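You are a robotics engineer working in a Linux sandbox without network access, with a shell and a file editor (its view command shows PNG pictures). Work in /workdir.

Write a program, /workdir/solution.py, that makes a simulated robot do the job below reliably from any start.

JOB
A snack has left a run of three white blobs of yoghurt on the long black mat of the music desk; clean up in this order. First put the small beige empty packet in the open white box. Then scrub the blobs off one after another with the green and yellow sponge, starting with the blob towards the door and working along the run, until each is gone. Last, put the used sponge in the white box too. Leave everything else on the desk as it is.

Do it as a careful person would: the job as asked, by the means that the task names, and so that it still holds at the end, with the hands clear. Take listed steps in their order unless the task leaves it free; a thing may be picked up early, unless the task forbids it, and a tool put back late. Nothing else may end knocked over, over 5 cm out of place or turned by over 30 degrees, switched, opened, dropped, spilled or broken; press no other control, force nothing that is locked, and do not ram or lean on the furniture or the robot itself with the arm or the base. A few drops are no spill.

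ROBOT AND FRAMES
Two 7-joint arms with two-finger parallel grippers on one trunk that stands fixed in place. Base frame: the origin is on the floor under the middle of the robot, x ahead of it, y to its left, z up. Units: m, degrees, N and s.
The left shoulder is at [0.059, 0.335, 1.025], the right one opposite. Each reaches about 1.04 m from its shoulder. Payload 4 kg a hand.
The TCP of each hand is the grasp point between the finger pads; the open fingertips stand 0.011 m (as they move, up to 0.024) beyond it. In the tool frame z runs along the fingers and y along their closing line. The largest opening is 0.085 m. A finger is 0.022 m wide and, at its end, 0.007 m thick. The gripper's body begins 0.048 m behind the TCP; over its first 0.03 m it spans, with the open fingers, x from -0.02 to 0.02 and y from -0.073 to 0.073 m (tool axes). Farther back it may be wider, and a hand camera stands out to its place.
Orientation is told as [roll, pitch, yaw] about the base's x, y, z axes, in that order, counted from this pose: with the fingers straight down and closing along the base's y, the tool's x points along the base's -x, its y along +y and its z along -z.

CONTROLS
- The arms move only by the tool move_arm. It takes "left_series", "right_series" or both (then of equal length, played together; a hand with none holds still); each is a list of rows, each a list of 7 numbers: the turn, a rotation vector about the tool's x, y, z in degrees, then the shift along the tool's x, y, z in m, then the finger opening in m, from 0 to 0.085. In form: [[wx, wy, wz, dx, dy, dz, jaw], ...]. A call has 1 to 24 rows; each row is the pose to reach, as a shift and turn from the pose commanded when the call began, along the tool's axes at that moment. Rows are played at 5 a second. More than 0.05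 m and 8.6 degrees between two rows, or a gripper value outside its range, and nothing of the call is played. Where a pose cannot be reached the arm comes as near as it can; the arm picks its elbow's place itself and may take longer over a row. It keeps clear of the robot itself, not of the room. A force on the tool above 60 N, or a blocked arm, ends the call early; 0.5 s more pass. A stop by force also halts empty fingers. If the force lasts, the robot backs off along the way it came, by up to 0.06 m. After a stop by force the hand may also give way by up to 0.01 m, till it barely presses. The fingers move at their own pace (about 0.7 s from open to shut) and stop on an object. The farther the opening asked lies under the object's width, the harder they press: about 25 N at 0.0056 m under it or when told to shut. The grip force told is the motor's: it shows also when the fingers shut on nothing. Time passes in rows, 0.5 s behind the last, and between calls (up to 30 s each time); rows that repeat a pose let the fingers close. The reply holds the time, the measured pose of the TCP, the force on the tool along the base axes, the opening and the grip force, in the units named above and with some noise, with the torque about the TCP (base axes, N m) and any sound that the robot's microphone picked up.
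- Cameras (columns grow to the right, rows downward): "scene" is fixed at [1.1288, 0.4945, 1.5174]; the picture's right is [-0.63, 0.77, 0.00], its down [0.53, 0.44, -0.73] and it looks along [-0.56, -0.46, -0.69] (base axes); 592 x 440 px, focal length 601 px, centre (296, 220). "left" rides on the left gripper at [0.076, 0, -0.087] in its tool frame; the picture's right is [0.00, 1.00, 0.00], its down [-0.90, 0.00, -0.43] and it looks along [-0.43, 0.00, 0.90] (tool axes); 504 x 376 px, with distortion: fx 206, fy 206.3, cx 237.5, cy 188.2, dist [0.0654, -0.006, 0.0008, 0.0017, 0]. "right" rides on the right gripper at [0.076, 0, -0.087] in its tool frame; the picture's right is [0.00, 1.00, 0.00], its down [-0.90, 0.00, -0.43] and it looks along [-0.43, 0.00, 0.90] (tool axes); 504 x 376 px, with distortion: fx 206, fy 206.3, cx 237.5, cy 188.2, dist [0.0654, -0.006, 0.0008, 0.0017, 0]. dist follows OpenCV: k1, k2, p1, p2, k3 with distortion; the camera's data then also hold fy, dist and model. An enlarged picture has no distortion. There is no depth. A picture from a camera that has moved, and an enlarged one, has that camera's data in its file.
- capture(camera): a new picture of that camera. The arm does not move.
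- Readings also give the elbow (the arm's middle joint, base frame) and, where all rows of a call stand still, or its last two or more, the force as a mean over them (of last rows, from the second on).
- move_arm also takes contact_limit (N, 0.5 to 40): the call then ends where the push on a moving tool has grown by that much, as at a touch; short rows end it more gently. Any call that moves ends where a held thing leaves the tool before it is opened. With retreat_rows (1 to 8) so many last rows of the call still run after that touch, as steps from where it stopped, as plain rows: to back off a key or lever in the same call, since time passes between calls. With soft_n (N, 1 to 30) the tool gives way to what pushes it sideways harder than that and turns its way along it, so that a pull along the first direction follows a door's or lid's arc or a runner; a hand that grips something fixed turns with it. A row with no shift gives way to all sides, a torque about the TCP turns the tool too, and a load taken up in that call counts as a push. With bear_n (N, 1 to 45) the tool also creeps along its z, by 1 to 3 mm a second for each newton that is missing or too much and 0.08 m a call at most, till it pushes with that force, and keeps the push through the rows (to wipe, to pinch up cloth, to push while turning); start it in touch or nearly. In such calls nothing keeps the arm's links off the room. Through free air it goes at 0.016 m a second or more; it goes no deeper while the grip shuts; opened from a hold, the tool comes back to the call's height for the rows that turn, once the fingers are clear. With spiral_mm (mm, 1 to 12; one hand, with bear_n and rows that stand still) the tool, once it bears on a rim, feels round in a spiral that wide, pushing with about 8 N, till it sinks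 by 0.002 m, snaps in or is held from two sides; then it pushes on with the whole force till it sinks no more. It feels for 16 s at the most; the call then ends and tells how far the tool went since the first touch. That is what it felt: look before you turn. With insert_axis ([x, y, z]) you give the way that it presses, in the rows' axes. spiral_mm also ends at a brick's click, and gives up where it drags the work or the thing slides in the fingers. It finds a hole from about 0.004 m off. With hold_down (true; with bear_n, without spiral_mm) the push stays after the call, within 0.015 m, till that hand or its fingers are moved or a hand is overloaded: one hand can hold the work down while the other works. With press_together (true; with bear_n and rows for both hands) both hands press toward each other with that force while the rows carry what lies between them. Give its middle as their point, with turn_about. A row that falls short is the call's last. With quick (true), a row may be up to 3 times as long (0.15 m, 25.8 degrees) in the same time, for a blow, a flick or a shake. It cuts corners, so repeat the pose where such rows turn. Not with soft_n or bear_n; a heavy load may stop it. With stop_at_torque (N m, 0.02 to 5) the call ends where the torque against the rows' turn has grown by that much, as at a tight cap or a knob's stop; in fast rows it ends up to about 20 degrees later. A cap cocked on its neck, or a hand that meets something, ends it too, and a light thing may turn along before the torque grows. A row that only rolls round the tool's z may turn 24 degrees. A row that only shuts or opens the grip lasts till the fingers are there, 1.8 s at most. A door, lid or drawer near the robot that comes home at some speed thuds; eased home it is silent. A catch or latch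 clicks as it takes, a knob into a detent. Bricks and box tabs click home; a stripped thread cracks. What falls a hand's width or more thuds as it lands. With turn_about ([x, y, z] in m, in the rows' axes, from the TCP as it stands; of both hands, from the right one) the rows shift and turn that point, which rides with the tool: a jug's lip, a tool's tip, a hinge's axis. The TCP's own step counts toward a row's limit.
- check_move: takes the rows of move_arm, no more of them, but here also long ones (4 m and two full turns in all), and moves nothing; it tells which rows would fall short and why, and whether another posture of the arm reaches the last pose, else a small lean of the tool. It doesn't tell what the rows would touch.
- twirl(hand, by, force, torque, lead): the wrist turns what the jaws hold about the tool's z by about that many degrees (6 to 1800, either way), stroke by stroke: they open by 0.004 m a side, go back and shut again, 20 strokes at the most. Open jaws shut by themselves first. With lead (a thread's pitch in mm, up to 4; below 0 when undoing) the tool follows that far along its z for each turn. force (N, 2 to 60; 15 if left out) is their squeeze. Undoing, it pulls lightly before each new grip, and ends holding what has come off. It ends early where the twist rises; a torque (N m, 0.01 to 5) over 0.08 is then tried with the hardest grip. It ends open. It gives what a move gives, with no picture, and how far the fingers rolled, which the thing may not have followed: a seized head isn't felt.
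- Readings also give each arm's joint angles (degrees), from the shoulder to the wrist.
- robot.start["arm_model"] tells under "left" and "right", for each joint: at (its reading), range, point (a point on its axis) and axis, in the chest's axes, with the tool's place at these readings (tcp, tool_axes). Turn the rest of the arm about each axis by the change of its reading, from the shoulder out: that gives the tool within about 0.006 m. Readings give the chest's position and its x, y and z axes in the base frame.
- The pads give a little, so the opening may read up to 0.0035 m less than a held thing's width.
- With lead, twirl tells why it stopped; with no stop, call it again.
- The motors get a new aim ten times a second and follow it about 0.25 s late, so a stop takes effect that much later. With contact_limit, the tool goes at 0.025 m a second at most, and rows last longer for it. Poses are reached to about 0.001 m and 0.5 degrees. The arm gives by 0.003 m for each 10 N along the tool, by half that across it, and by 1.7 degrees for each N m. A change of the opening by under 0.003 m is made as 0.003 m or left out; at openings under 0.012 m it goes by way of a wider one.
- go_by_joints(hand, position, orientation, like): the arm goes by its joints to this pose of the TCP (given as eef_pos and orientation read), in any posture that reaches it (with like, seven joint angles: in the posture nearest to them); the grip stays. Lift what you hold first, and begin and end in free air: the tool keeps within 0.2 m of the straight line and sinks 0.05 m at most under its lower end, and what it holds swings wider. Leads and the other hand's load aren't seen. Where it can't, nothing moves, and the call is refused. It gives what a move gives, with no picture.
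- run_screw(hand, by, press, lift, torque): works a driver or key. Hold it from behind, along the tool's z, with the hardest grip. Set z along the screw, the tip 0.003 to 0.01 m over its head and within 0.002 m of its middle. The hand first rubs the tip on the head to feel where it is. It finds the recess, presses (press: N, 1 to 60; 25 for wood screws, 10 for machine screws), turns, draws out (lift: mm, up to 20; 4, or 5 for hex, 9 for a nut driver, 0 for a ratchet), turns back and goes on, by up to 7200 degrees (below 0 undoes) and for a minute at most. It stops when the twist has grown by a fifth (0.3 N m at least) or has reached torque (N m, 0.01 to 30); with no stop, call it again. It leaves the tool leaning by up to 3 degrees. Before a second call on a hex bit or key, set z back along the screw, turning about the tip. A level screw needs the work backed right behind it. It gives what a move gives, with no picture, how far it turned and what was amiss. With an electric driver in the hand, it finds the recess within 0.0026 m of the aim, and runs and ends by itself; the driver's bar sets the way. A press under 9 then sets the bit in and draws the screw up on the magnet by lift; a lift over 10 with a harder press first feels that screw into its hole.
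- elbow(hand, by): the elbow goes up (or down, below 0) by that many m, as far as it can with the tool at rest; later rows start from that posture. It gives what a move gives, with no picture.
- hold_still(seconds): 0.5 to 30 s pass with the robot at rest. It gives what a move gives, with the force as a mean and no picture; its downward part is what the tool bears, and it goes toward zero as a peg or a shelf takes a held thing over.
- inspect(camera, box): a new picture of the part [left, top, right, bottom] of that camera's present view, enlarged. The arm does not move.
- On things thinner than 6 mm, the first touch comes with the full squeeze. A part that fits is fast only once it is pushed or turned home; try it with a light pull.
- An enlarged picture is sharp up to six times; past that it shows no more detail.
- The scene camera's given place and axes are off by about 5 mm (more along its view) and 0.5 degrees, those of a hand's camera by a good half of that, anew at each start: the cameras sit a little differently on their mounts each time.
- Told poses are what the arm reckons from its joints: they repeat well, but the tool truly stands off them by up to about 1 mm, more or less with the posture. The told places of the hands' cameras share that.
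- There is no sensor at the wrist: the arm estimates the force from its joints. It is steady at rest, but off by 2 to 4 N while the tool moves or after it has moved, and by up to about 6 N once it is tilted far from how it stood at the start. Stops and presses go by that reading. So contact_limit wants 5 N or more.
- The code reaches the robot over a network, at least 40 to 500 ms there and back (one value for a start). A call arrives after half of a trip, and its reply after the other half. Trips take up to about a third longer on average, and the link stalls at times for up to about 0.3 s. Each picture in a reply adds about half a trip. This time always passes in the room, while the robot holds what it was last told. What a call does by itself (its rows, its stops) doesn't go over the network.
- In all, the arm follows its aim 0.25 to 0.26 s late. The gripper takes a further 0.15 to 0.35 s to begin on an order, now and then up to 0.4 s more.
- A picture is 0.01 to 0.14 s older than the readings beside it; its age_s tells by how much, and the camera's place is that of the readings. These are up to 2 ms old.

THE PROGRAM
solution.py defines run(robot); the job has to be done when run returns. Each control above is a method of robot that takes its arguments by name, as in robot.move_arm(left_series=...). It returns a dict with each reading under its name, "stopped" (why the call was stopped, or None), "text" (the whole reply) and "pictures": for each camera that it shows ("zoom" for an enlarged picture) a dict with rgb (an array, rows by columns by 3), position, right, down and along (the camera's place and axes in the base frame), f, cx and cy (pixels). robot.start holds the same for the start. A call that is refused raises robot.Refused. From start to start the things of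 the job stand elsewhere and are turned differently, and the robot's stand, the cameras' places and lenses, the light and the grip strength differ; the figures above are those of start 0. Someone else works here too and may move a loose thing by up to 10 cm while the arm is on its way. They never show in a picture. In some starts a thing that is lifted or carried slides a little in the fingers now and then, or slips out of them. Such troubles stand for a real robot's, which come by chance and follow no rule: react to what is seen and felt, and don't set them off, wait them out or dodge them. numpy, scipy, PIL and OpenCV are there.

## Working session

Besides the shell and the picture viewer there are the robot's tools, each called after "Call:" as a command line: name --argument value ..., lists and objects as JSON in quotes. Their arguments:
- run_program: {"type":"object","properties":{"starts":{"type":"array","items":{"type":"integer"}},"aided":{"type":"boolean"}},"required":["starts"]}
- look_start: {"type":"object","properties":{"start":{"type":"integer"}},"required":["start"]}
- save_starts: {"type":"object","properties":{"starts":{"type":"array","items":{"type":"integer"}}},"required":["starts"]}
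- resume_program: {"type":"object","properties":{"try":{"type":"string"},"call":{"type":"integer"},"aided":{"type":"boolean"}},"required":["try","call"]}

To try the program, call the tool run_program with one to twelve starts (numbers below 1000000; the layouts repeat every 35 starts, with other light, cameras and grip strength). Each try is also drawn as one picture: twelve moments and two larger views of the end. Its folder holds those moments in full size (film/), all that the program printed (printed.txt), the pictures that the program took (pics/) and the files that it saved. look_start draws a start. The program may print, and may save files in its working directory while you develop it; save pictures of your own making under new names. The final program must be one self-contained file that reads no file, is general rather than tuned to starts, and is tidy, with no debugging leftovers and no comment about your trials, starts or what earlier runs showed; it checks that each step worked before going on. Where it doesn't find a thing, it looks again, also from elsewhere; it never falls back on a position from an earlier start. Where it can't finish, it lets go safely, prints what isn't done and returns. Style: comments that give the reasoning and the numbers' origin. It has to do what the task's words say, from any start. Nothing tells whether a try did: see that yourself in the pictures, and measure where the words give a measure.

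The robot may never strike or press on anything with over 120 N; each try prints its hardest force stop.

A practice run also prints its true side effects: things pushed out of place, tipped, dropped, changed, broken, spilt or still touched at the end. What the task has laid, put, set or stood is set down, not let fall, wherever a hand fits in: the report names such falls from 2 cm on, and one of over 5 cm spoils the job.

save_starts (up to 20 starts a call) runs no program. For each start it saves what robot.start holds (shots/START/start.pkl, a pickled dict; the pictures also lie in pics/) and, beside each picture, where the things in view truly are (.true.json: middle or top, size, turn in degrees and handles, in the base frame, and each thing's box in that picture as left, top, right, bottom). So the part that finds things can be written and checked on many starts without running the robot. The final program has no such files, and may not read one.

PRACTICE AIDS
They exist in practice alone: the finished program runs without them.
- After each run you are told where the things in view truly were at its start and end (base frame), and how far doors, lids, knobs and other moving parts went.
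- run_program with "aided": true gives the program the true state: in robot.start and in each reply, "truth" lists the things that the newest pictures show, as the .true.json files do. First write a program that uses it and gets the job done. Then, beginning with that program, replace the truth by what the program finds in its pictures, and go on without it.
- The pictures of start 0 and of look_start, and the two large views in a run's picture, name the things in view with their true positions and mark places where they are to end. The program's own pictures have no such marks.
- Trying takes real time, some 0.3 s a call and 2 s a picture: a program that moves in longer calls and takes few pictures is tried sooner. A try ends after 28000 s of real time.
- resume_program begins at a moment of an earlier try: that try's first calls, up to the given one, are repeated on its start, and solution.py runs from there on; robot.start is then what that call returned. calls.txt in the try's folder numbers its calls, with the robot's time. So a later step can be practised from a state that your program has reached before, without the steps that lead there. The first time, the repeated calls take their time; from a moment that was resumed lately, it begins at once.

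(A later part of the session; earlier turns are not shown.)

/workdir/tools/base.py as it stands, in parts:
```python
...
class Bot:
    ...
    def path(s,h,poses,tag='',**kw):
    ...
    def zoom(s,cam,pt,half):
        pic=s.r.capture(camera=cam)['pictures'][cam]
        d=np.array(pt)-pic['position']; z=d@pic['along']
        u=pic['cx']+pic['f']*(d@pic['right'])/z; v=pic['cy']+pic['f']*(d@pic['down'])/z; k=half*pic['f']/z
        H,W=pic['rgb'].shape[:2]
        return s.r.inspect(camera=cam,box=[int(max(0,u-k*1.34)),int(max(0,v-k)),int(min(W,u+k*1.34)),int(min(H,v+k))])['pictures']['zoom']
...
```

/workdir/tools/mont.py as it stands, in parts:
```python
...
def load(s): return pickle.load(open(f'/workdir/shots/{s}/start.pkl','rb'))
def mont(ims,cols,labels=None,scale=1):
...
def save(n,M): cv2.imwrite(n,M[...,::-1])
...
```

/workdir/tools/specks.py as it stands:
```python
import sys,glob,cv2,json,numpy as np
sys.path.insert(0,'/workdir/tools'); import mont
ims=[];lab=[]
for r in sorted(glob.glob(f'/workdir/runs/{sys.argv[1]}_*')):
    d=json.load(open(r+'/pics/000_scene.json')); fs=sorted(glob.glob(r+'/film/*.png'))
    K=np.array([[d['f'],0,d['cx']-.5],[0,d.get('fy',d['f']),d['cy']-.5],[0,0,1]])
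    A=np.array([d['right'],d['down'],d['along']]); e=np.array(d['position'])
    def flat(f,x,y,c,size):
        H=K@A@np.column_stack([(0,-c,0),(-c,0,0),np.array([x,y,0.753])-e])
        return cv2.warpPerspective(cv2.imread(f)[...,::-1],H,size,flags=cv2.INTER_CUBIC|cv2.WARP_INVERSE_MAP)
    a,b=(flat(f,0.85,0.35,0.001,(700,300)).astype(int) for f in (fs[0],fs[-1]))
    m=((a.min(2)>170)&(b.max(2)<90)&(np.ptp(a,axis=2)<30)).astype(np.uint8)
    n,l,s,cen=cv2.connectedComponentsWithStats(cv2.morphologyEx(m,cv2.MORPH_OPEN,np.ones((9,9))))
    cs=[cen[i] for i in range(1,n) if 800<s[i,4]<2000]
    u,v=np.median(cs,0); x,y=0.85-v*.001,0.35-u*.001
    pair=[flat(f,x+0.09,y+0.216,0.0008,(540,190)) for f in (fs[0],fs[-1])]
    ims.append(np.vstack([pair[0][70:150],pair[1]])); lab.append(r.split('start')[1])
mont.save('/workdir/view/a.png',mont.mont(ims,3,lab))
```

Call:
run_program --starts '[93,77,89,104,98,90,102,71,86,72,79,85]'

```text
start 93: the program ran to its end; ended at 193 s after 99 calls; force stops 0; side effects: none; picture: runs/035_start93/film.png
truly, at the start (base frame, m): empty packet middle [0.838, -0.233, 0.761], turned -4.0 degrees; storage box middle [0.745, 0.194, 0.778], turned 53.0 degrees; sponge middle [0.815, -0.04, 0.769]; cooler power button middle [0.413, 0.389, 0.76], slid to -0.0 (shut 0.0, open 0.001); cooler speed button middle [0.381, 0.418, 0.76], slid to -0.0 (shut 0.0, open 0.001); desk mat middle [0.794, -0.056, 0.751], turned -90.0 degrees; cooler cool button middle [0.35, 0.448, 0.76], slid to -0.0 (shut 0.0, open 0.001)
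truly, at the end (base frame, m): empty packet middle [0.71, 0.149, 0.765], turned -36.0 degrees; storage box middle [0.741, 0.189, 0.778], turned 54.0 degrees; sponge middle [0.752, 0.204, 0.773]; cooler power button middle [0.413, 0.389, 0.76], slid to -0.0 (shut 0.0, open 0.001); cooler speed button middle [0.381, 0.418, 0.76], slid to -0.0 (shut 0.0, open 0.001); tablet middle [0.799, 0.538, 0.818], turned -54.0 degrees; phone middle [0.791, -0.544, 0.755], turned -92.0 degrees; tablet wake button middle [0.864, 0.443, 0.821], slid to -0.0 (shut 0.0, open 0.001); tablet stand middle [0.802, 0.54, 0.8], turned -54.0 degrees; guitar pick middle [0.888, -0.485, 0.753], turned -60.0 degrees
truly, parts that move: cooler power button slides from 0 (shut) to 1 (open) mm: -0 at the start, -0 to -0 on the way, -0 at the end; cooler speed button slides from 0 (shut) to 1 (open) mm: -0 at the start, -0 to -0 on the way, -0 at the end; cooler cool button slides from 0 (shut) to 1 (open) mm: -0 at the start, -0 to -0 on the way, -0 at the end; high d piano key turns from 0 (shut) to 3 (open) degrees: -0 at the start, -0 to -0 on the way, -0 at the end; high e piano key turns from 0 (shut) to 3 (open) degrees: -0 at the start, -0 to -0 on the way, -0 at the end; high c piano key turns from 0 (shut) to 3 (open) degrees: -0 at the start, -0 to -0 on the way, -0 at the end; microphone turns from 0 (shut) to 60 (open) degrees: 0 at the start, 0 to 0 on the way, 0 at the end; microphone mute button slides from 0 (shut) to 2 (open) mm: -0 at the start, -0 to -0 on the way, -0 at the end
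The desk is clean.

start 77: the program ran to its end; ended at 210 s after 103 calls; force stops 0; side effects: none; picture: runs/035_start77/film.png
truly, at the start (base frame, m): empty packet middle [0.775, -0.1, 0.761], turned -90.0 degrees; storage box middle [0.737, 0.366, 0.778], turned -96.0 degrees; sponge middle [0.765, 0.06, 0.769]; cooler power button middle [0.363, 0.489, 0.76], slid to -0.0 (shut 0.0, open 0.001); cooler speed button middle [0.331, 0.518, 0.76], slid to -0.0 (shut 0.0, open 0.001); cooler cool button middle [0.3, 0.548, 0.76], slid to -0.0 (shut 0.0, open 0.001); phone middle [0.741, -0.444, 0.755], turned -92.0 degrees; cooler swing button middle [0.269, 0.577, 0.76], slid to -0.0 (shut 0.0, open 0.001); desk mat middle [0.744, 0.044, 0.751], turned -90.0 degrees
truly, at the end (base frame, m): empty packet middle [0.733, 0.32, 0.765], turned -4.0 degrees; storage box middle [0.737, 0.366, 0.778], turned -96.0 degrees; sponge middle [0.74, 0.385, 0.773]; cooler power button middle [0.363, 0.489, 0.76], slid to -0.0 (shut 0.0, open 0.001); cooler speed button middle [0.331, 0.518, 0.76], slid to -0.0 (shut 0.0, open 0.001); phone middle [0.741, -0.444, 0.755], turned -92.0 degrees; cooler cool button middle [0.3, 0.548, 0.76], slid to -0.0 (shut 0.0, open 0.001); tablet middle [0.749, 0.638, 0.818], turned -54.0 degrees; tablet wake button middle [0.814, 0.543, 0.821], slid to -0.0 (shut 0.0, open 0.001); cooler swing button middle [0.269, 0.577, 0.76], slid to -0.0 (shut 0.0, open 0.001); tablet stand middle [0.752, 0.64, 0.8], turned -54.0 degrees; guitar pick middle [0.838, -0.385, 0.753], turned -60.0 degrees; black laptop lid middle [0.806, -0.613, 0.771], turned to -0.0 degrees (shut 0.0, open 104.0); black laptop middle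 [0.806, -0.611, 0.759], turned 2.0 degrees; highest b piano key middle [0.911, -0.408, 0.794], turned to -0.0 degrees (shut 0.0, open 3.0); highest a piano key middle [0.911, -0.383, 0.794], turned to -0.0 degrees (shut 0.0, open 3.0)
truly, parts that move: cooler power button slides from 0 (shut) to 1 (open) mm: -0 at the start, -0 to -0 on the way, -0 at the end; cooler speed button slides from 0 (shut) to 1 (open) mm: -0 at the start, -0 to -0 on the way, -0 at the end; cooler cool button slides from 0 (shut) to 1 (open) mm: -0 at the start, -0 to -0 on the way, -0 at the end; cooler swing button slides from 0 (shut) to 1 (open) mm: -0 at the start, -0 to -0 on the way, -0 at the end; high a piano key turns from 0 (shut) to 3 (open) degrees: -0 at the start, -0 to -0 on the way, -0 at the end; high b piano key turns from 0 (shut) to 3 (open) degrees: -0 at the start, -0 to -0 on the way, -0 at the end; high g piano key turns from 0 (shut) to 3 (open) degrees: -0 at the start, -0 to -0 on the way, -0 at the end; highest c piano key turns from 0 (shut) to 3 (open) degrees: -0 at the start, -0 to -0 on the way, -0 at the end
The desk is clean.

start 89: the program ran to its end; ended at 187 s after 95 calls; force stops 0; side effects: none; picture: runs/035_start89/film.png
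truly, at the start (base frame, m): empty packet middle [0.706, -0.223, 0.761], turned 66.0 degrees; storage box middle [0.73, 0.303, 0.778], turned 145.0 degrees; sponge middle [0.765, 0.06, 0.769]; cooler power button middle [0.363, 0.489, 0.76], slid to -0.0 (shut 0.0, open 0.001); phone middle [0.741, -0.444, 0.755], turned -92.0 degrees; desk mat middle [0.744, 0.044, 0.751], turned -90.0 degrees; cooler speed button middle [0.331, 0.518, 0.76], slid to -0.0 (shut 0.0, open 0.001)
truly, at the end (base frame, m): empty packet middle [0.757, 0.276, 0.765], turned 57.0 degrees; storage box middle [0.727, 0.299, 0.778], turned 147.0 degrees; sponge middle [0.701, 0.309, 0.773]; phone middle [0.741, -0.444, 0.755], turned -92.0 degrees; tablet middle [0.749, 0.638, 0.818], turned -54.0 degrees; tablet wake button middle [0.814, 0.543, 0.821], slid to -0.0 (shut 0.0, open 0.001); tablet stand middle [0.752, 0.64, 0.8], turned -54.0 degrees; guitar pick middle [0.838, -0.385, 0.753], turned -60.0 degrees; black laptop lid middle [0.806, -0.613, 0.771], turned to -0.0 degrees (shut 0.0, open 104.0); black laptop middle [0.806, -0.611, 0.759], turned 2.0 degrees; modulation wheel middle [0.908, 0.44, 0.791], turned to 0.0 degrees (shut -35.0, open 35.0); highest b piano key middle [0.911, -0.408, 0.794], turned to -0.0 degrees (shut 0.0, open 3.0); highest a piano key middle [0.911, -0.383, 0.794], turned to -0.0 degrees (shut 0.0, open 3.0); pitch wheel middle [0.909, 0.48, 0.791], turned to 0.0 degrees (shut 0.0, open 35.0); highest g piano key middle [0.912, -0.358, 0.794], turned to -0.0 degrees (shut 0.0, open 3.0)
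truly, parts that move: cooler power button slides from 0 (shut) to 1 (open) mm: -0 at the start, -0 to -0 on the way, -0 at the end; cooler speed button slides from 0 (shut) to 1 (open) mm: -0 at the start, -0 to -0 on the way, -0 at the end; high a piano key turns from 0 (shut) to 3 (open) degrees: -0 at the start, -0 to -0 on the way, -0 at the end; high b piano key turns from 0 (shut) to 3 (open) degrees: -0 at the start, -0 to -0 on the way, -0 at the end; high g piano key turns from 0 (shut) to 3 (open) degrees: -0 at the start, -0 to -0 on the way, -0 at the end; highest c piano key turns from 0 (shut) to 3 (open) degrees: -0 at the start, -0 to -0 on the way, -0 at the end; high f piano key turns from 0 (shut) to 3 (open) degrees: -0 at the start, -0 to -0 on the way, -0 at the end; highest d piano key turns from 0 (shut) to 3 (open) degrees: -0 at the start, -0 to -0 on the way, -0 at the end
The desk is clean.

start 104: the program ran to its end; ended at 162 s after 87 calls; force stops 0; side effects: none; picture: runs/035_start104/film.png
truly, at the start (base frame, m): empty packet middle [0.784, -0.078, 0.761], turned 9.0 degrees; storage box middle [0.692, 0.304, 0.778], turned -48.0 degrees; sponge middle [0.765, 0.06, 0.769]
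truly, at the end (base frame, m): empty packet middle [0.714, 0.277, 0.765], turned 41.0 degrees; storage box middle [0.692, 0.304, 0.778], turned -48.0 degrees; sponge middle [0.677, 0.318, 0.773]; cooler power button middle [0.363, 0.489, 0.76], slid to -0.0 (shut 0.0, open 0.001); cooler speed button middle [0.331, 0.518, 0.76], slid to -0.0 (shut 0.0, open 0.001); phone middle [0.741, -0.444, 0.755], turned -92.0 degrees; cooler cool button middle [0.3, 0.548, 0.76], slid to -0.0 (shut 0.0, open 0.001); tablet middle [0.749, 0.638, 0.818], turned -54.0 degrees; tablet wake button middle [0.814, 0.543, 0.821], slid to -0.0 (shut 0.0, open 0.001); cooler swing button middle [0.269, 0.577, 0.76], slid to -0.0 (shut 0.0, open 0.001); tablet stand middle [0.752, 0.64, 0.8], turned -54.0 degrees; guitar pick middle [0.838, -0.385, 0.753], turned -60.0 degrees; black laptop lid middle [0.806, -0.613, 0.771], turned to -0.0 degrees (shut 0.0, open 104.0); black laptop middle [0.806, -0.611, 0.759], turned 2.0 degrees; modulation wheel middle [0.908, 0.44, 0.791], turned to 0.0 degrees (shut -35.0, open 35.0); highest b piano key middle [0.911, -0.408, 0.794], turned to -0.0 degrees (shut 0.0, open 3.0)
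truly, parts that move: high a piano key turns from 0 (shut) to 3 (open) degrees: -0 at the start, -0 to -0 on the way, -0 at the end; high b piano key turns from 0 (shut) to 3 (open) degrees: -0 at the start, -0 to -0 on the way, -0 at the end; high g piano key turns from 0 (shut) to 3 (open) degrees: -0 at the start, -0 to -0 on the way, -0 at the end; highest c piano key turns from 0 (shut) to 3 (open) degrees: -0 at the start, -0 to -0 on the way, -0 at the end; high f piano key turns from 0 (shut) to 3 (open) degrees: -0 at the start, -0 to -0 on the way, -0 at the end; highest d piano key turns from 0 (shut) to 3 (open) degrees: -0 at the start, -0 to -0 on the way, -0 at the end; high e piano key turns from 0 (shut) to 3 (open) degrees: -0 at the start, -0 to -0 on the way, -0 at the end; highest e piano key turns from 0 (shut) to 3 (open) degrees: -0 at the start, -0 to -0 on the way, -0 at the end
The desk is clean.

start 98: the program ran to its end; ended at 224 s after 103 calls; force stops 0; side effects: none; picture: runs/035_start98/film.png
truly, at the start (base frame, m): empty packet middle [0.83, -0.176, 0.761], turned 53.0 degrees; storage box middle [0.8, 0.259, 0.778], turned -75.0 degrees; sponge middle [0.815, 0.01, 0.769]; cooler power button middle [0.413, 0.439, 0.76], slid to -0.0 (shut 0.0, open 0.001); cooler speed button middle [0.381, 0.468, 0.76], slid to -0.0 (shut 0.0, open 0.001); cooler cool button middle [0.35, 0.498, 0.76], slid to -0.0 (shut 0.0, open 0.001); cooler swing button middle [0.319, 0.527, 0.76], slid to -0.0 (shut 0.0, open 0.001); desk mat middle [0.794, -0.006, 0.751], turned -90.0 degrees
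truly, at the end (base frame, m): empty packet middle [0.82, 0.208, 0.765], turned 15.0 degrees; storage box middle [0.802, 0.254, 0.778], turned -75.0 degrees; sponge middle [0.803, 0.277, 0.773]; cooler power button middle [0.413, 0.439, 0.76], slid to -0.0 (shut 0.0, open 0.001); cooler speed button middle [0.381, 0.468, 0.76], slid to -0.0 (shut 0.0, open 0.001); phone middle [0.791, -0.494, 0.755], turned -92.0 degrees; tablet middle [0.799, 0.588, 0.818], turned -54.0 degrees; tablet wake button middle [0.864, 0.493, 0.821], slid to -0.0 (shut 0.0, open 0.001); tablet stand middle [0.802, 0.59, 0.8], turned -54.0 degrees; guitar pick middle [0.888, -0.435, 0.753], turned -60.0 degrees
truly, parts that move: cooler power button slides from 0 (shut) to 1 (open) mm: -0 at the start, -0 to -0 on the way, -0 at the end; cooler speed button slides from 0 (shut) to 1 (open) mm: -0 at the start, -0 to -0 on the way, -0 at the end; cooler cool button slides from 0 (shut) to 1 (open) mm: -0 at the start, -0 to -0 on the way, -0 at the end; cooler swing button slides from 0 (shut) to 1 (open) mm: -0 at the start, -0 to -0 on the way, -0 at the end; high f piano key turns from 0 (shut) to 3 (open) degrees: -0 at the start, -0 to -0 on the way, -0 at the end; high g piano key turns from 0 (shut) to 3 (open) degrees: -0 at the start, -0 to -0 on the way, -0 at the end; high e piano key turns from 0 (shut) to 3 (open) degrees: -0 at the start, -0 to -0 on the way, -0 at the end; high a piano key turns from 0 (shut) to 3 (open) degrees: -0 at the start, -0 to -0 on the way, -0 at the end
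The desk is clean.

start 90: the program ran to its end; ended at 155 s after 79 calls; force stops 0; side effects: none; picture: runs/035_start90/film.png
truly, at the start (base frame, m): empty packet middle [0.65, -0.256, 0.761], turned 177.0 degrees; storage box middle [0.7, 0.408, 0.778], turned 90.0 degrees; sponge middle [0.765, 0.06, 0.769]; desk mat middle [0.744, 0.044, 0.751], turned -90.0 degrees; cooler power button middle [0.363, 0.489, 0.76], slid to -0.0 (shut 0.0, open 0.001); phone middle [0.741, -0.444, 0.755], turned -92.0 degrees; microphone middle [0.944, 0.266, 0.945], turned to 0.0 degrees (shut 0.0, open 60.0); short adapter cable middle [0.826, -0.002, 0.757], turned -90.0 degrees
truly, at the end (base frame, m): storage box middle [0.7, 0.408, 0.778], turned 90.0 degrees; sponge middle [0.699, 0.382, 0.789]; cooler power button middle [0.363, 0.489, 0.76], slid to -0.0 (shut 0.0, open 0.001); phone middle [0.741, -0.444, 0.755], turned -92.0 degrees; cooler cool button middle [0.3, 0.548, 0.76], slid to -0.0 (shut 0.0, open 0.001); tablet middle [0.749, 0.638, 0.818], turned -54.0 degrees; tablet wake button middle [0.814, 0.543, 0.821], slid to -0.0 (shut 0.0, open 0.001); tablet stand middle [0.752, 0.64, 0.8], turned -54.0 degrees; guitar pick middle [0.838, -0.385, 0.753], turned -60.0 degrees; black laptop lid middle [0.806, -0.613, 0.771], turned to -0.0 degrees (shut 0.0, open 104.0); black laptop middle [0.806, -0.611, 0.759], turned 2.0 degrees; modulation wheel middle [0.908, 0.44, 0.791], turned to 0.0 degrees (shut -35.0, open 35.0); highest b piano key middle [0.911, -0.408, 0.794], turned to -0.0 degrees (shut 0.0, open 3.0); highest a piano key middle [0.911, -0.383, 0.794], turned to -0.0 degrees (shut 0.0, open 3.0); pitch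 wheel middle [0.909, 0.48, 0.791], turned to 0.0 degrees (shut 0.0, open 35.0); highest g piano key middle [0.912, -0.358, 0.794], turned to -0.0 degrees (shut 0.0, open 3.0)
truly, parts that move: cooler power button slides from 0 (shut) to 1 (open) mm: -0 at the start, -0 to -0 on the way, -0 at the end; microphone turns from 0 (shut) to 60 (open) degrees: 0 at the start, 0 to 0 on the way, 0 at the end; high a piano key turns from 0 (shut) to 3 (open) degrees: -0 at the start, -0 to -0 on the way, -0 at the end; high b piano key turns from 0 (shut) to 3 (open) degrees: -0 at the start, -0 to -0 on the way, -0 at the end; high g piano key turns from 0 (shut) to 3 (open) degrees: -0 at the start, -0 to -0 on the way, -0 at the end; highest c piano key turns from 0 (shut) to 3 (open) degrees: -0 at the start, -0 to -0 on the way, -0 at the end; high f piano key turns from 0 (shut) to 3 (open) degrees: -0 at the start, -0 to -0 on the way, -0 at the end; highest d piano key turns from 0 (shut) to 3 (open) degrees: -0 at the start, -0 to -0 on the way, -0 at the end
The desk is clean.

start 102: the program ran to its end; ended at 217 s after 107 calls; force stops 0; side effects: none; picture: runs/035_start102/film.png
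truly, at the start (base frame, m): empty packet middle [0.753, -0.203, 0.761], turned -91.0 degrees; storage box middle [0.712, 0.333, 0.778], turned -108.0 degrees; sponge middle [0.765, 0.01, 0.769]; cooler power button middle [0.363, 0.439, 0.76], slid to -0.0 (shut 0.0, open 0.001); phone middle [0.741, -0.494, 0.755], turned -92.0 degrees; desk mat middle [0.744, -0.006, 0.751], turned -90.0 degrees; cooler speed button middle [0.331, 0.468, 0.76], slid to -0.0 (shut 0.0, open 0.001)
truly, at the end (base frame, m): empty packet middle [0.694, 0.279, 0.765], turned 162.0 degrees; storage box middle [0.71, 0.326, 0.778], turned -108.0 degrees; sponge middle [0.715, 0.346, 0.773]; cooler power button middle [0.363, 0.439, 0.76], slid to -0.0 (shut 0.0, open 0.001); cooler speed button middle [0.331, 0.468, 0.76], slid to -0.0 (shut 0.0, open 0.001); cooler cool button middle [0.3, 0.498, 0.76], slid to -0.0 (shut 0.0, open 0.001); tablet middle [0.749, 0.588, 0.818], turned -54.0 degrees; phone middle [0.741, -0.494, 0.755], turned -92.0 degrees; tablet wake button middle [0.814, 0.493, 0.821], slid to -0.0 (shut 0.0, open 0.001); tablet stand middle [0.752, 0.59, 0.8], turned -54.0 degrees; guitar pick middle [0.838, -0.435, 0.753], turned -60.0 degrees; black laptop lid middle [0.806, -0.663, 0.771], turned to -0.0 degrees (shut 0.0, open 104.0); pitch wheel middle [0.909, 0.43, 0.791], turned to 0.0 degrees (shut 0.0, open 35.0); modulation wheel middle [0.908, 0.39, 0.791], turned to 0.0 degrees (shut -35.0, open 35.0); wooden block middle [0.882, 0.528, 0.772], turned -68.0 degrees; highest a piano key middle [0.911, -0.433, 0.794], turned to -0.0 degrees (shut 0.0, open 3.0)
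truly, parts that move: cooler power button slides from 0 (shut) to 1 (open) mm: -0 at the start, -0 to -0 on the way, -0 at the end; cooler speed button slides from 0 (shut) to 1 (open) mm: -0 at the start, -0 to -0 on the way, -0 at the end; high f piano key turns from 0 (shut) to 3 (open) degrees: -0 at the start, -0 to -0 on the way, -0 at the end; high g piano key turns from 0 (shut) to 3 (open) degrees: -0 at the start, -0 to -0 on the way, -0 at the end; high e piano key turns from 0 (shut) to 3 (open) degrees: -0 at the start, -0 to -0 on the way, -0 at the end; high a piano key turns from 0 (shut) to 3 (open) degrees: -0 at the start, -0 to -0 on the way, -0 at the end; high d piano key turns from 0 (shut) to 3 (open) degrees: -0 at the start, -0 to -0 on the way, -0 at the end; high b piano key turns from 0 (shut) to 3 (open) degrees: -0 at the start, -0 to -0 on the way, -0 at the end
The desk is clean.

start 71: the program ran to its end; ended at 186 s after 86 calls; force stops 0; side effects: none; picture: runs/035_start71/film.png
truly, at the start (base frame, m): empty packet middle [0.764, -0.145, 0.761], turned -75.0 degrees; storage box middle [0.729, 0.315, 0.778], turned 98.0 degrees; sponge middle [0.765, 0.01, 0.769]; desk mat middle [0.744, -0.006, 0.751], turned -90.0 degrees; short adapter cable middle [0.826, -0.051, 0.757], turned -90.0 degrees
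truly, at the end (base frame, m): empty packet middle [0.731, 0.277, 0.765], turned 6.0 degrees; storage box middle [0.729, 0.315, 0.778], turned 98.0 degrees; sponge middle [0.711, 0.349, 0.773]; cooler power button middle [0.363, 0.439, 0.76], slid to -0.0 (shut 0.0, open 0.001); cooler speed button middle [0.331, 0.468, 0.76], slid to -0.0 (shut 0.0, open 0.001); cooler cool button middle [0.3, 0.498, 0.76], slid to -0.0 (shut 0.0, open 0.001); tablet middle [0.749, 0.588, 0.818], turned -54.0 degrees; phone middle [0.741, -0.494, 0.755], turned -91.0 degrees; tablet wake button middle [0.814, 0.493, 0.821], slid to -0.0 (shut 0.0, open 0.001); tablet stand middle [0.752, 0.59, 0.8], turned -54.0 degrees; guitar pick middle [0.838, -0.435, 0.753], turned -60.0 degrees; black laptop lid middle [0.806, -0.663, 0.771], turned to -0.0 degrees (shut 0.0, open 104.0); wooden block middle [0.882, 0.528, 0.772], turned -68.0 degrees; pitch wheel middle [0.909, 0.43, 0.791], turned to 0.0 degrees (shut 0.0, open 35.0); modulation wheel middle [0.908, 0.39, 0.791], turned to 0.0 degrees (shut -35.0, open 35.0); highest a piano key middle [0.911, -0.433, 0.794], turned to -0.0 degrees (shut 0.0, open 3.0)
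truly, parts that move: high f piano key turns from 0 (shut) to 3 (open) degrees: -0 at the start, -0 to -0 on the way, -0 at the end; high g piano key turns from 0 (shut) to 3 (open) degrees: -0 at the start, -0 to -0 on the way, -0 at the end; high e piano key turns from 0 (shut) to 3 (open) degrees: -0 at the start, -0 to -0 on the way, -0 at the end; high a piano key turns from 0 (shut) to 3 (open) degrees: -0 at the start, -0 to -0 on the way, -0 at the end; high d piano key turns from 0 (shut) to 3 (open) degrees: -0 at the start, -0 to -0 on the way, -0 at the end; high b piano key turns from 0 (shut) to 3 (open) degrees: -0 at the start, -0 to -0 on the way, -0 at the end; high c piano key turns from 0 (shut) to 3 (open) degrees: -0 at the start, -0 to -0 on the way, -0 at the end; highest c piano key turns from 0 (shut) to 3 (open) degrees: -0 at the start, -0 to -0 on the way, -0 at the end
The desk is clean.

start 86: the program ran to its end; ended at 164 s after 86 calls; force stops 0; side effects: none; picture: runs/035_start86/film.png
truly, at the start (base frame, m): empty packet middle [0.779, -0.127, 0.761], turned 180.0 degrees; storage box middle [0.733, 0.322, 0.778], turned -16.0 degrees; sponge middle [0.765, 0.06, 0.769]; phone middle [0.741, -0.444, 0.755], turned -92.0 degrees; cooler power button middle [0.363, 0.489, 0.76], slid to -0.0 (shut 0.0, open 0.001); desk mat middle [0.744, 0.044, 0.751], turned -90.0 degrees
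truly, at the end (base frame, m): empty packet middle [0.775, 0.319, 0.765], turned -117.0 degrees; storage box middle [0.739, 0.334, 0.778], turned -22.0 degrees; sponge middle [0.719, 0.349, 0.773]; cooler power button middle [0.363, 0.489, 0.76], slid to -0.0 (shut 0.0, open 0.001); cooler speed button middle [0.331, 0.518, 0.76], slid to -0.0 (shut 0.0, open 0.001); phone middle [0.741, -0.444, 0.755], turned -92.0 degrees; cooler cool button middle [0.3, 0.548, 0.76], slid to -0.0 (shut 0.0, open 0.001); tablet middle [0.749, 0.638, 0.818], turned -54.0 degrees; tablet wake button middle [0.814, 0.543, 0.821], slid to -0.0 (shut 0.0, open 0.001); cooler swing button middle [0.269, 0.577, 0.76], slid to -0.0 (shut 0.0, open 0.001); tablet stand middle [0.752, 0.64, 0.8], turned -54.0 degrees; guitar pick middle [0.838, -0.385, 0.753], turned -60.0 degrees; black laptop lid middle [0.806, -0.613, 0.771], turned to -0.0 degrees (shut 0.0, open 104.0); black laptop middle [0.806, -0.611, 0.759], turned 2.0 degrees; modulation wheel middle [0.908, 0.44, 0.791], turned to 0.0 degrees (shut -35.0, open 35.0); highest b piano key middle [0.911, -0.408, 0.794], turned to -0.0 degrees (shut 0.0, open 3.0)
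truly, parts that move: cooler power button slides from 0 (shut) to 1 (open) mm: -0 at the start, -0 to -0 on the way, -0 at the end; high a piano key turns from 0 (shut) to 3 (open) degrees: -0 at the start, -0 to -0 on the way, -0 at the end; high b piano key turns from 0 (shut) to 3 (open) degrees: -0 at the start, -0 to -0 on the way, -0 at the end; high g piano key turns from 0 (shut) to 3 (open) degrees: -0 at the start, -0 to -0 on the way, -0 at the end; highest c piano key turns from 0 (shut) to 3 (open) degrees: -0 at the start, -0 to -0 on the way, -0 at the end; high f piano key turns from 0 (shut) to 3 (open) degrees: -0 at the start, -0 to -0 on the way, -0 at the end; highest d piano key turns from 0 (shut) to 3 (open) degrees: -0 at the start, -0 to -0 on the way, -0 at the end; high e piano key turns from 0 (shut) to 3 (open) degrees: -0 at the start, -0 to -0 on the way, -0 at the end
The desk is clean.

start 72: the program ran to its end; ended at 236 s after 111 calls; force stops 0; side effects: none; picture: runs/035_start72/film.png
truly, at the start (base frame, m): empty packet middle [0.708, -0.316, 0.761], turned 71.0 degrees; storage box middle [0.746, 0.135, 0.778], turned -141.0 degrees; sponge middle [0.815, -0.04, 0.769]; cooler power button middle [0.413, 0.389, 0.76], slid to -0.0 (shut 0.0, open 0.001); cooler speed button middle [0.381, 0.418, 0.76], slid to -0.0 (shut 0.0, open 0.001); cooler cool button middle [0.35, 0.448, 0.76], slid to -0.0 (shut 0.0, open 0.001)
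truly, at the end (base frame, m): empty packet middle [0.708, 0.097, 0.765], turned -51.0 degrees; storage box middle [0.744, 0.132, 0.778], turned -141.0 degrees; sponge middle [0.761, 0.143, 0.773]; cooler power button middle [0.413, 0.389, 0.76], slid to -0.0 (shut 0.0, open 0.001); tablet middle [0.799, 0.538, 0.818], turned -54.0 degrees; phone middle [0.791, -0.544, 0.755], turned -92.0 degrees; tablet stand middle [0.802, 0.54, 0.8], turned -54.0 degrees
truly, parts that move: cooler power button slides from 0 (shut) to 1 (open) mm: -0 at the start, -0 to -0 on the way, -0 at the end; cooler speed button slides from 0 (shut) to 1 (open) mm: -0 at the start, -0 to -0 on the way, -0 at the end; cooler cool button slides from 0 (shut) to 1 (open) mm: -0 at the start, -0 to -0 on the way, -0 at the end; high d piano key turns from 0 (shut) to 3 (open) degrees: -0 at the start, -0 to -0 on the way, -0 at the end; high e piano key turns from 0 (shut) to 3 (open) degrees: -0 at the start, -0 to -0 on the way, -0 at the end; high c piano key turns from 0 (shut) to 3 (open) degrees: -0 at the start, -0 to -0 on the way, -0 at the end; high f piano key turns from 0 (shut) to 3 (open) degrees: -0 at the start, -0 to -0 on the way, -0 at the end; medium b piano key turns from 0 (shut) to 3 (open) degrees: -0 at the start, -0 to -0 on the way, -0 at the end
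The desk is clean.

start 79: the program ran to its end; ended at 181 s after 91 calls; force stops 0; side effects: none; picture: runs/035_start79/film.png
truly, at the start (base frame, m): empty packet middle [0.616, -0.213, 0.761], turned 3.0 degrees; storage box middle [0.651, 0.354, 0.778], turned 29.0 degrees; sponge middle [0.715, 0.06, 0.769]; cooler power button middle [0.313, 0.489, 0.76], slid to -0.0 (shut 0.0, open 0.001); phone middle [0.691, -0.444, 0.755], turned -91.0 degrees; desk mat middle [0.694, 0.044, 0.751], turned -90.0 degrees; high g piano key middle [0.865, -0.195, 0.794], turned to -0.0 degrees (shut 0.0, open 3.0); high a piano key middle [0.864, -0.22, 0.794], turned to -0.0 degrees (shut 0.0, open 3.0); high f piano key middle [0.865, -0.17, 0.794], turned to -0.0 degrees (shut 0.0, open 3.0); high b piano key middle [0.864, -0.244, 0.794], turned to -0.0 degrees (shut 0.0, open 3.0); high e piano key middle [0.867, -0.151, 0.794], turned to -0.0 degrees (shut 0.0, open 3.0); microphone middle [0.894, 0.266, 0.945], turned to 0.0 degrees (shut 0.0, open 60.0); highest c piano key middle [0.865, -0.263, 0.794], turned to -0.0 degrees (shut 0.0, open 3.0); high d piano key middle [0.867, -0.126, 0.794], turned to -0.0 degrees (shut 0.0, open 3.0); guitar pick middle [0.788, -0.385, 0.753], turned -60.0 degrees; highest d piano key middle [0.865, -0.289, 0.794], turned to -0.0 degrees (shut 0.0, open 3.0)
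truly, at the end (base frame, m): empty packet middle [0.624, 0.339, 0.765], turned -59.0 degrees; storage box middle [0.652, 0.364, 0.778], turned 33.0 degrees; sponge middle [0.671, 0.388, 0.773]; phone middle [0.691, -0.444, 0.755], turned -91.0 degrees; cooler power button middle [0.313, 0.489, 0.76], slid to -0.0 (shut 0.0, open 0.001); tablet wake button middle [0.764, 0.543, 0.821], slid to -0.0 (shut 0.0, open 0.001); tablet middle [0.699, 0.638, 0.818], turned -54.0 degrees; cooler speed button middle [0.281, 0.518, 0.76], slid to -0.0 (shut 0.0, open 0.001); guitar pick middle [0.788, -0.385, 0.753], turned -60.0 degrees; tablet stand middle [0.702, 0.64, 0.8], turned -54.0 degrees; black laptop lid middle [0.756, -0.613, 0.771], turned to -0.0 degrees (shut 0.0, open 104.0); cooler cool button middle [0.25, 0.548, 0.76], slid to -0.0 (shut 0.0, open 0.001); black laptop middle [0.756, -0.611, 0.759], turned 2.0 degrees; modulation wheel middle [0.858, 0.44, 0.791], turned to 0.0 degrees (shut -35.0, open 35.0); highest b piano key middle [0.861, -0.408, 0.794], turned to -0.0 degrees (shut 0.0, open 3.0); highest a piano key middle [0.861, -0.383, 0.794], turned to -0.0 degrees (shut 0.0, open 3.0)
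truly, parts that move: cooler power button slides from 0 (shut) to 1 (open) mm: -0 at the start, -0 to -0 on the way, -0 at the end; high g piano key turns from 0 (shut) to 3 (open) degrees: -0 at the start, -0 to -0 on the way, -0 at the end; high a piano key turns from 0 (shut) to 3 (open) degrees: -0 at the start, -0 to -0 on the way, -0 at the end; high f piano key turns from 0 (shut) to 3 (open) degrees: -0 at the start, -0 to -0 on the way, -0 at the end; high b piano key turns from 0 (shut) to 3 (open) degrees: -0 at the start, -0 to -0 on the way, -0 at the end; high e piano key turns from 0 (shut) to 3 (open) degrees: -0 at the start, -0 to -0 on the way, -0 at the end; microphone turns from 0 (shut) to 60 (open) degrees: 0 at the start, 0 to 0 on the way, 0 at the end; highest c piano key turns from 0 (shut) to 3 (open) degrees: -0 at the start, -0 to -0 on the way, -0 at the end
The desk is clean.

start 85: the program ran to its end; ended at 197 s after 103 calls; force stops 0; side effects: none; picture: runs/035_start85/film.png
truly, at the start (base frame, m): empty packet middle [0.662, -0.263, 0.761], turned -173.0 degrees; storage box middle [0.696, 0.258, 0.778], turned 53.0 degrees; sponge middle [0.765, 0.01, 0.769]; cooler power button middle [0.363, 0.439, 0.76], slid to -0.0 (shut 0.0, open 0.001); cooler speed button middle [0.331, 0.468, 0.76], slid to -0.0 (shut 0.0, open 0.001)
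truly, at the end (base frame, m): empty packet middle [0.672, 0.226, 0.765], turned 143.0 degrees; storage box middle [0.696, 0.258, 0.778], turned 53.0 degrees; sponge middle [0.703, 0.276, 0.773]; cooler power button middle [0.363, 0.439, 0.76], slid to -0.0 (shut 0.0, open 0.001); cooler speed button middle [0.331, 0.468, 0.76], slid to -0.0 (shut 0.0, open 0.001); tablet middle [0.749, 0.588, 0.818], turned -54.0 degrees; phone middle [0.741, -0.494, 0.755], turned -92.0 degrees; tablet wake button middle [0.814, 0.493, 0.821], slid to -0.0 (shut 0.0, open 0.001); tablet stand middle [0.752, 0.59, 0.8], turned -54.0 degrees; guitar pick middle [0.838, -0.435, 0.753], turned -60.0 degrees; black laptop lid middle [0.806, -0.663, 0.771], turned to -0.0 degrees (shut 0.0, open 104.0); wooden block middle [0.882, 0.528, 0.772], turned -68.0 degrees; pitch wheel middle [0.909, 0.43, 0.791], turned to 0.0 degrees (shut 0.0, open 35.0); modulation wheel middle [0.908, 0.39, 0.791], turned to 0.0 degrees (shut -35.0, open 35.0); highest a piano key middle [0.911, -0.433, 0.794], turned to -0.0 degrees (shut 0.0, open 3.0); highest g piano key middle [0.912, -0.408, 0.794], turned to -0.0 degrees (shut 0.0, open 3.0)
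truly, parts that move: cooler power button slides from 0 (shut) to 1 (open) mm: -0 at the start, -0 to -0 on the way, -0 at the end; cooler speed button slides from 0 (shut) to 1 (open) mm: -0 at the start, -0 to -0 on the way, -0 at the end; high f piano key turns from 0 (shut) to 3 (open) degrees: -0 at the start, -0 to -0 on the way, -0 at the end; high g piano key turns from 0 (shut) to 3 (open) degrees: -0 at the start, -0 to -0 on the way, -0 at the end; high e piano key turns from 0 (shut) to 3 (open) degrees: -0 at the start, -0 to -0 on the way, -0 at the end; high a piano key turns from 0 (shut) to 3 (open) degrees: -0 at the start, -0 to -0 on the way, -0 at the end; high d piano key turns from 0 (shut) to 3 (open) degrees: -0 at the start, -0 to -0 on the way, -0 at the end; high b piano key turns from 0 (shut) to 3 (open) degrees: -0 at the start, -0 to -0 on the way, -0 at the end
The desk is clean.
```

```bash
cd /workdir && python3 tools/specks.py 035 && cp view/a.png view/b.png && python3 - <<'E'
import sys,glob,cv2
sys.path.insert(0,'tools'); import mont
ims=[];lab=[]
for r in sorted(glob.glob('runs/035_*')):
    fs=sorted(glob.glob(r+'/pics/*.png')); z=max(i for i,f in enumerate(fs) if 'zoom' in f)
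    after=[f for f in fs[z:] if 'left' in f]
    ims.append(cv2.imread(after[-1])[...,::-1][70:290,130:360]); lab.append(f"{r.split('start')[1]} n{len(after)}")
fs=sorted(glob.glob('runs/035_start90/pics/*left.png')); z=min(f for f in glob.glob('runs/035_start90/pics/*zoom.png'))
f=[f for f in fs if f<z][-4]; ims.append(cv2.imread(f)[...,::-1][70:290,130:360]); lab.append('90 '+f[-12:-9])
ims.append(cv2.resize(cv2.imread(sorted(glob.glob('runs/035_start90/film/*.png'))[-1])[...,::-1],(230,220))); lab.append('90 end')
mont.save('view/a.png',mont.mont(ims,7,lab))
E
cmp solution.py runs/035_start85/solution.py && echo "installed file is the one tried"
```

```text
installed file is the one tried
numpy/_core/fromnumeric.py:3860: RuntimeWarning: Mean of empty slice.
  return _methods._mean(a, axis=axis, dtype=dtype,
numpy/_core/_methods.py:144: RuntimeWarning: invalid value encountered in scalar divide
  ret = ret.dtype.type(ret / rcount)
Traceback (most recent call last):
  File "/workdir/tools/specks.py", line 15, in <module>
    u,v=np.median(cs,0); x,y=0.85-v*.001,0.35-u*.001
    ^^^
TypeError: cannot unpack non-iterable numpy.float64 object
```

View /workdir/view/a.png

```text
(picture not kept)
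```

View /workdir/view/b.png

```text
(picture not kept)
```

```bash
cd /workdir && rm -f view/a.png view/b.png && sed -i 's/a.min(2)>170)&(b.max(2)<90)&(np.ptp(a,axis=2)<30)/a.min(2)>140)\&(b.max(2)<110)\&(np.ptp(a,axis=2)<45)/; s/^    u,v=np.median(cs,0);/    print(r,len(cs))\n    u,v=np.median(cs or [(380,190)],0);/' tools/specks.py && python3 tools/specks.py 035 && mv view/a.png view/b.png && python3 - <<'E'
import sys,glob,cv2
sys.path.insert(0,'tools'); import mont
ims=[];lab=[]
for r in sorted(glob.glob('runs/035_*')):
    fs=sorted(glob.glob(r+'/pics/*.png')); z=max(i for i,f in enumerate(fs) if 'zoom' in f)
    after=[f for f in fs[z:] if 'left' in f]
    ims.append(cv2.imread(after[-1])[...,::-1][70:290,130:360]); lab.append(f"{r.split('start')[1]} n{len(after)}")
fs=sorted(glob.glob('runs/035_start90/pics/*left.png')); z=min(f for f in glob.glob('runs/035_start90/pics/*zoom.png'))
f=[f for f in fs if f<z][-4]; ims.append(cv2.imread(f)[...,::-1][70:290,130:360]); lab.append('90 '+f[-12:-9])
ims.append(cv2.resize(cv2.imread(sorted(glob.glob('runs/035_start90/film/*.png'))[-1])[...,::-1],(230,220))); lab.append('90 end')
mont.save('view/a.png',mont.mont(ims,7,lab))
E
ls -la view/a.png view/b.png
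```

```text
/workdir/runs/035_start102 3
/workdir/runs/035_start104 3
/workdir/runs/035_start71 5
/workdir/runs/035_start72 3
/workdir/runs/035_start77 3
/workdir/runs/035_start79 0
/workdir/runs/035_start85 3
/workdir/runs/035_start86 3
/workdir/runs/035_start89 4
/workdir/runs/035_start90 3
/workdir/runs/035_start93 3
/workdir/runs/035_start98 3
-rw-r--r-- 1 agent agent 1141592 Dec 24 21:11 view/a.png
-rw-r--r-- 1 agent agent  822312 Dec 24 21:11 view/b.png
```

View /workdir/view/a.png

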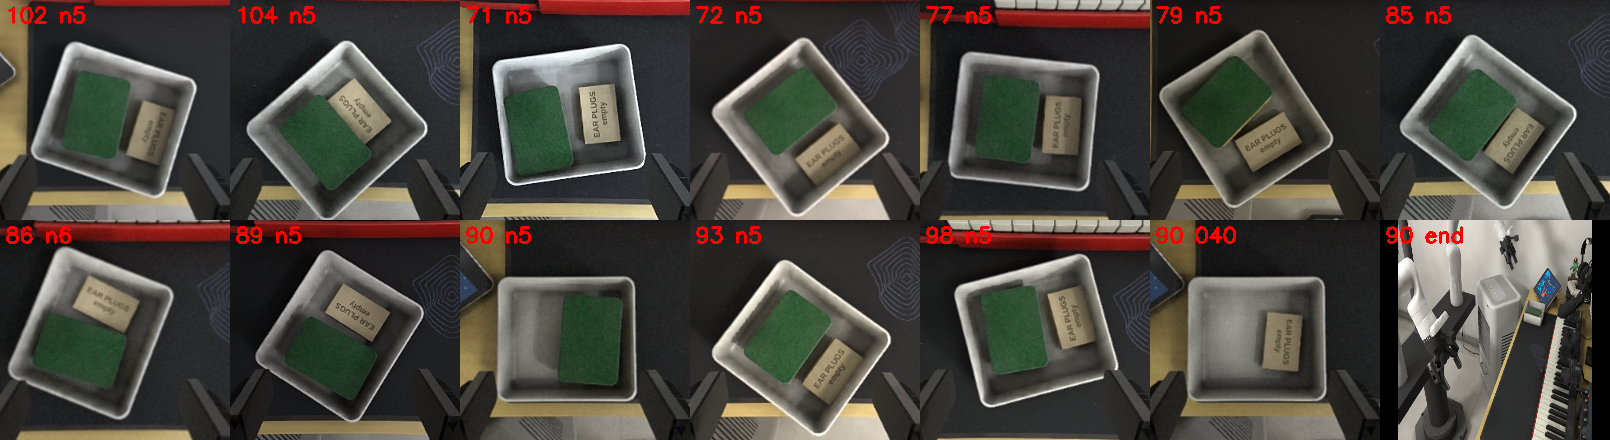

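View /workdir/view/b.png

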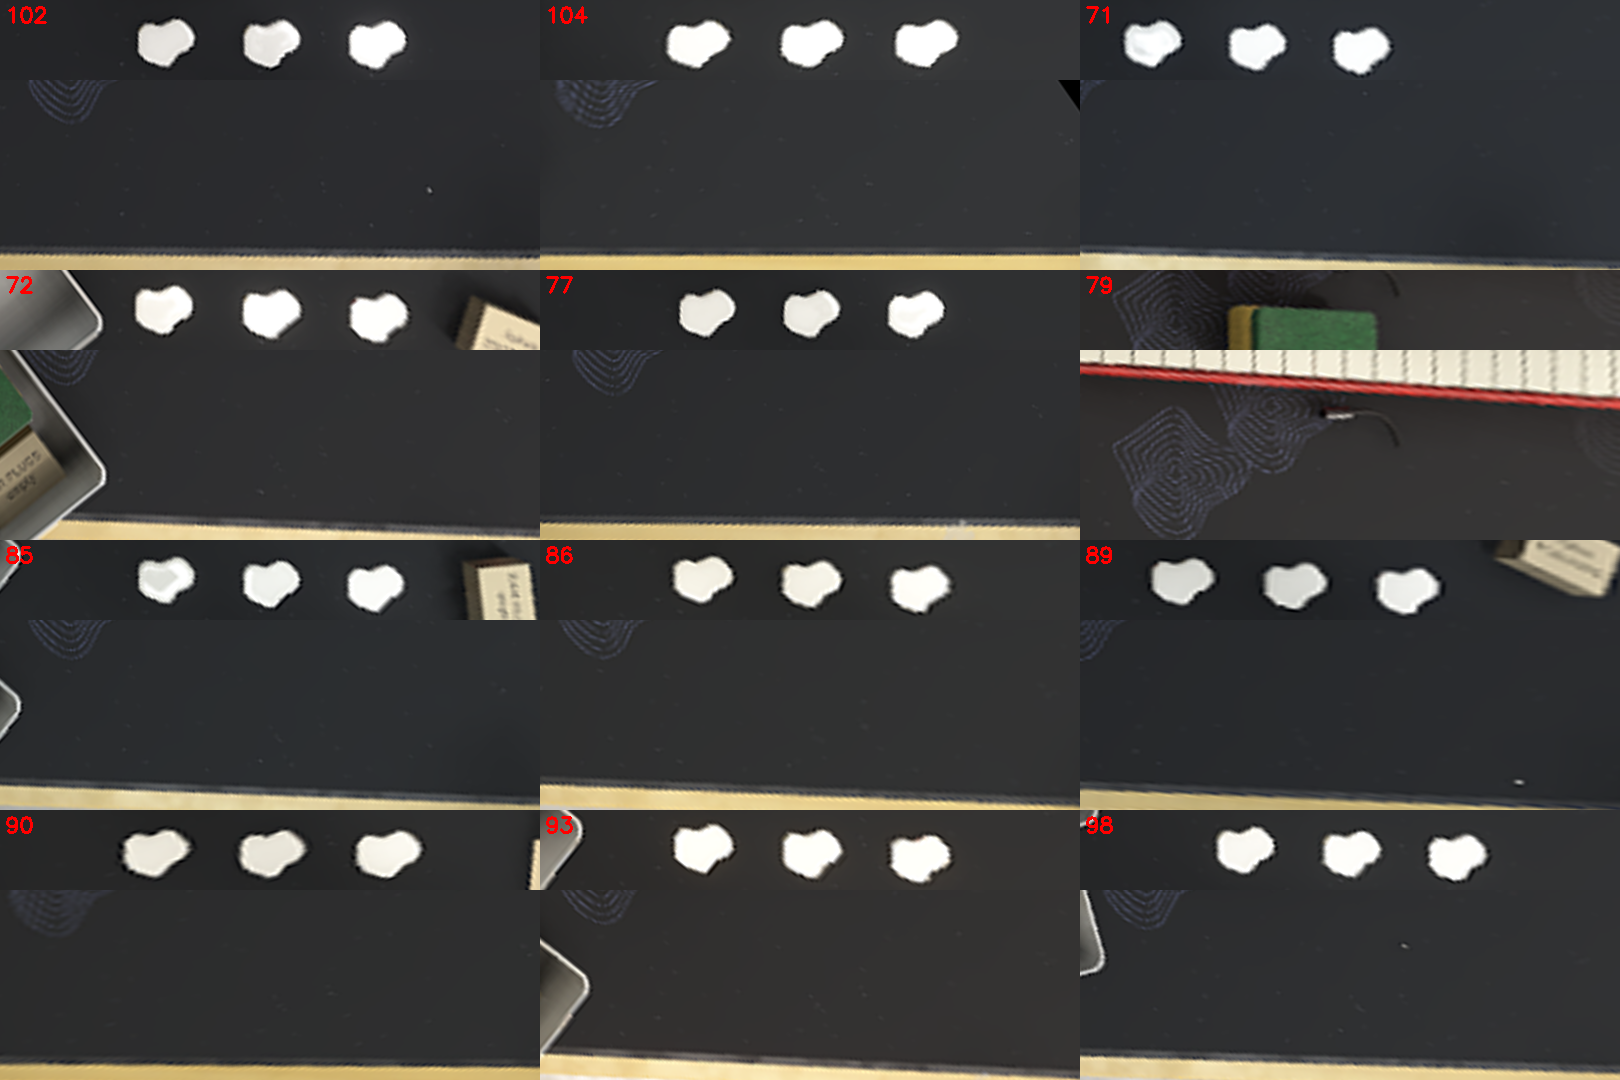

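```bash
cd /workdir && rm -f view/a.png && python3 - <<'E'
import sys,glob,cv2,json,numpy as np
sys.path.insert(0,'tools'); import mont
def flat(r,k,x,y,c):
    d=json.load(open(r+'/pics/000_scene.json')); f=sorted(glob.glob(r+'/film/*.png'))[k]
    K=np.array([[d['f'],0,d['cx']-.5],[0,d.get('fy',d['f']),d['cy']-.5],[0,0,1]])
    H=K@np.array([d['right'],d['down'],d['along']])@np.column_stack([(0,-c,0),(-c,0,0),np.array([x,y,0.753])-d['position']])
    return cv2.warpPerspective(cv2.imread(f)[...,::-1],H,(400,220),flags=cv2.INTER_CUBIC|cv2.WARP_INVERSE_MAP)
ims=[flat('runs/035_start79',k,0.70,0.18,0.001) for k in (0,-1)]+[flat('runs/035_start77',k,0.68,-0.08,0.0005) for k in (0,-1)]
lab=['79 start','79 end','77 start','77 end']
for f in sorted(glob.glob('runs/035_start86/pics/*left.png'))[-4:-1]:
    ims.append(cv2.imread(f)[...,::-1][80:300,50:450]); lab.append('86 '+f[-12:-9])
f=sorted(glob.glob('runs/035_start77/pics/*zoom.png'))[1]; ims.append(cv2.resize(cv2.imread(f)[...,::-1],(400,220))); lab.append('77 '+f[-12:-4])
mont.save('view/a.png',mont.mont(ims,4,lab))
E
ls -la view/a.png
```

```text
-rw-r--r-- 1 agent agent 689240 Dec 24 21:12 view/a.png
```

View /workdir/view/a.png

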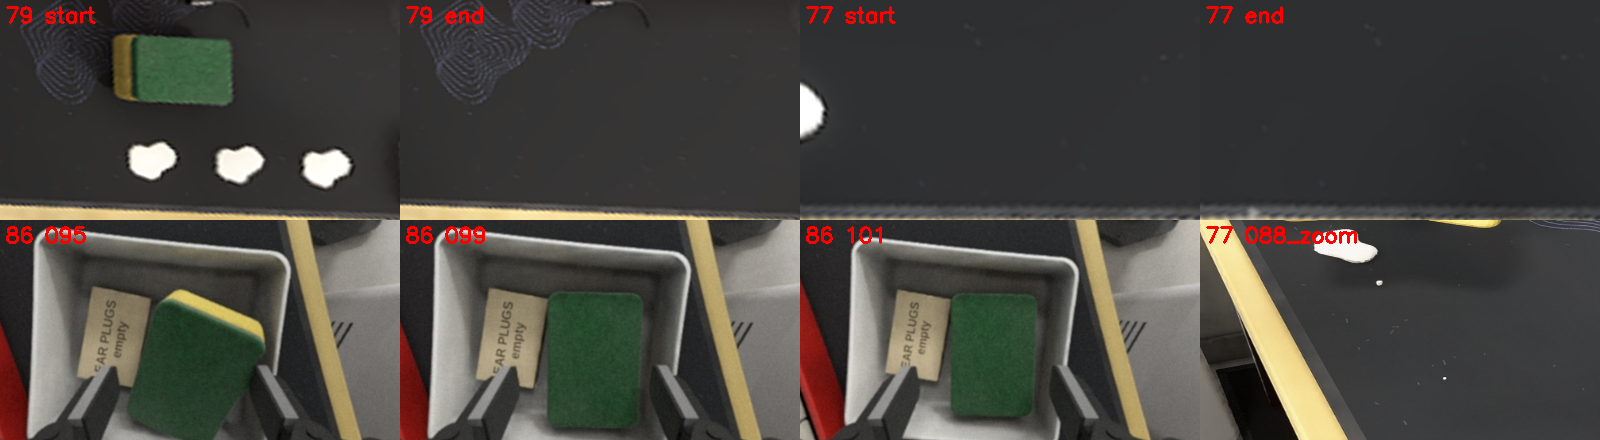

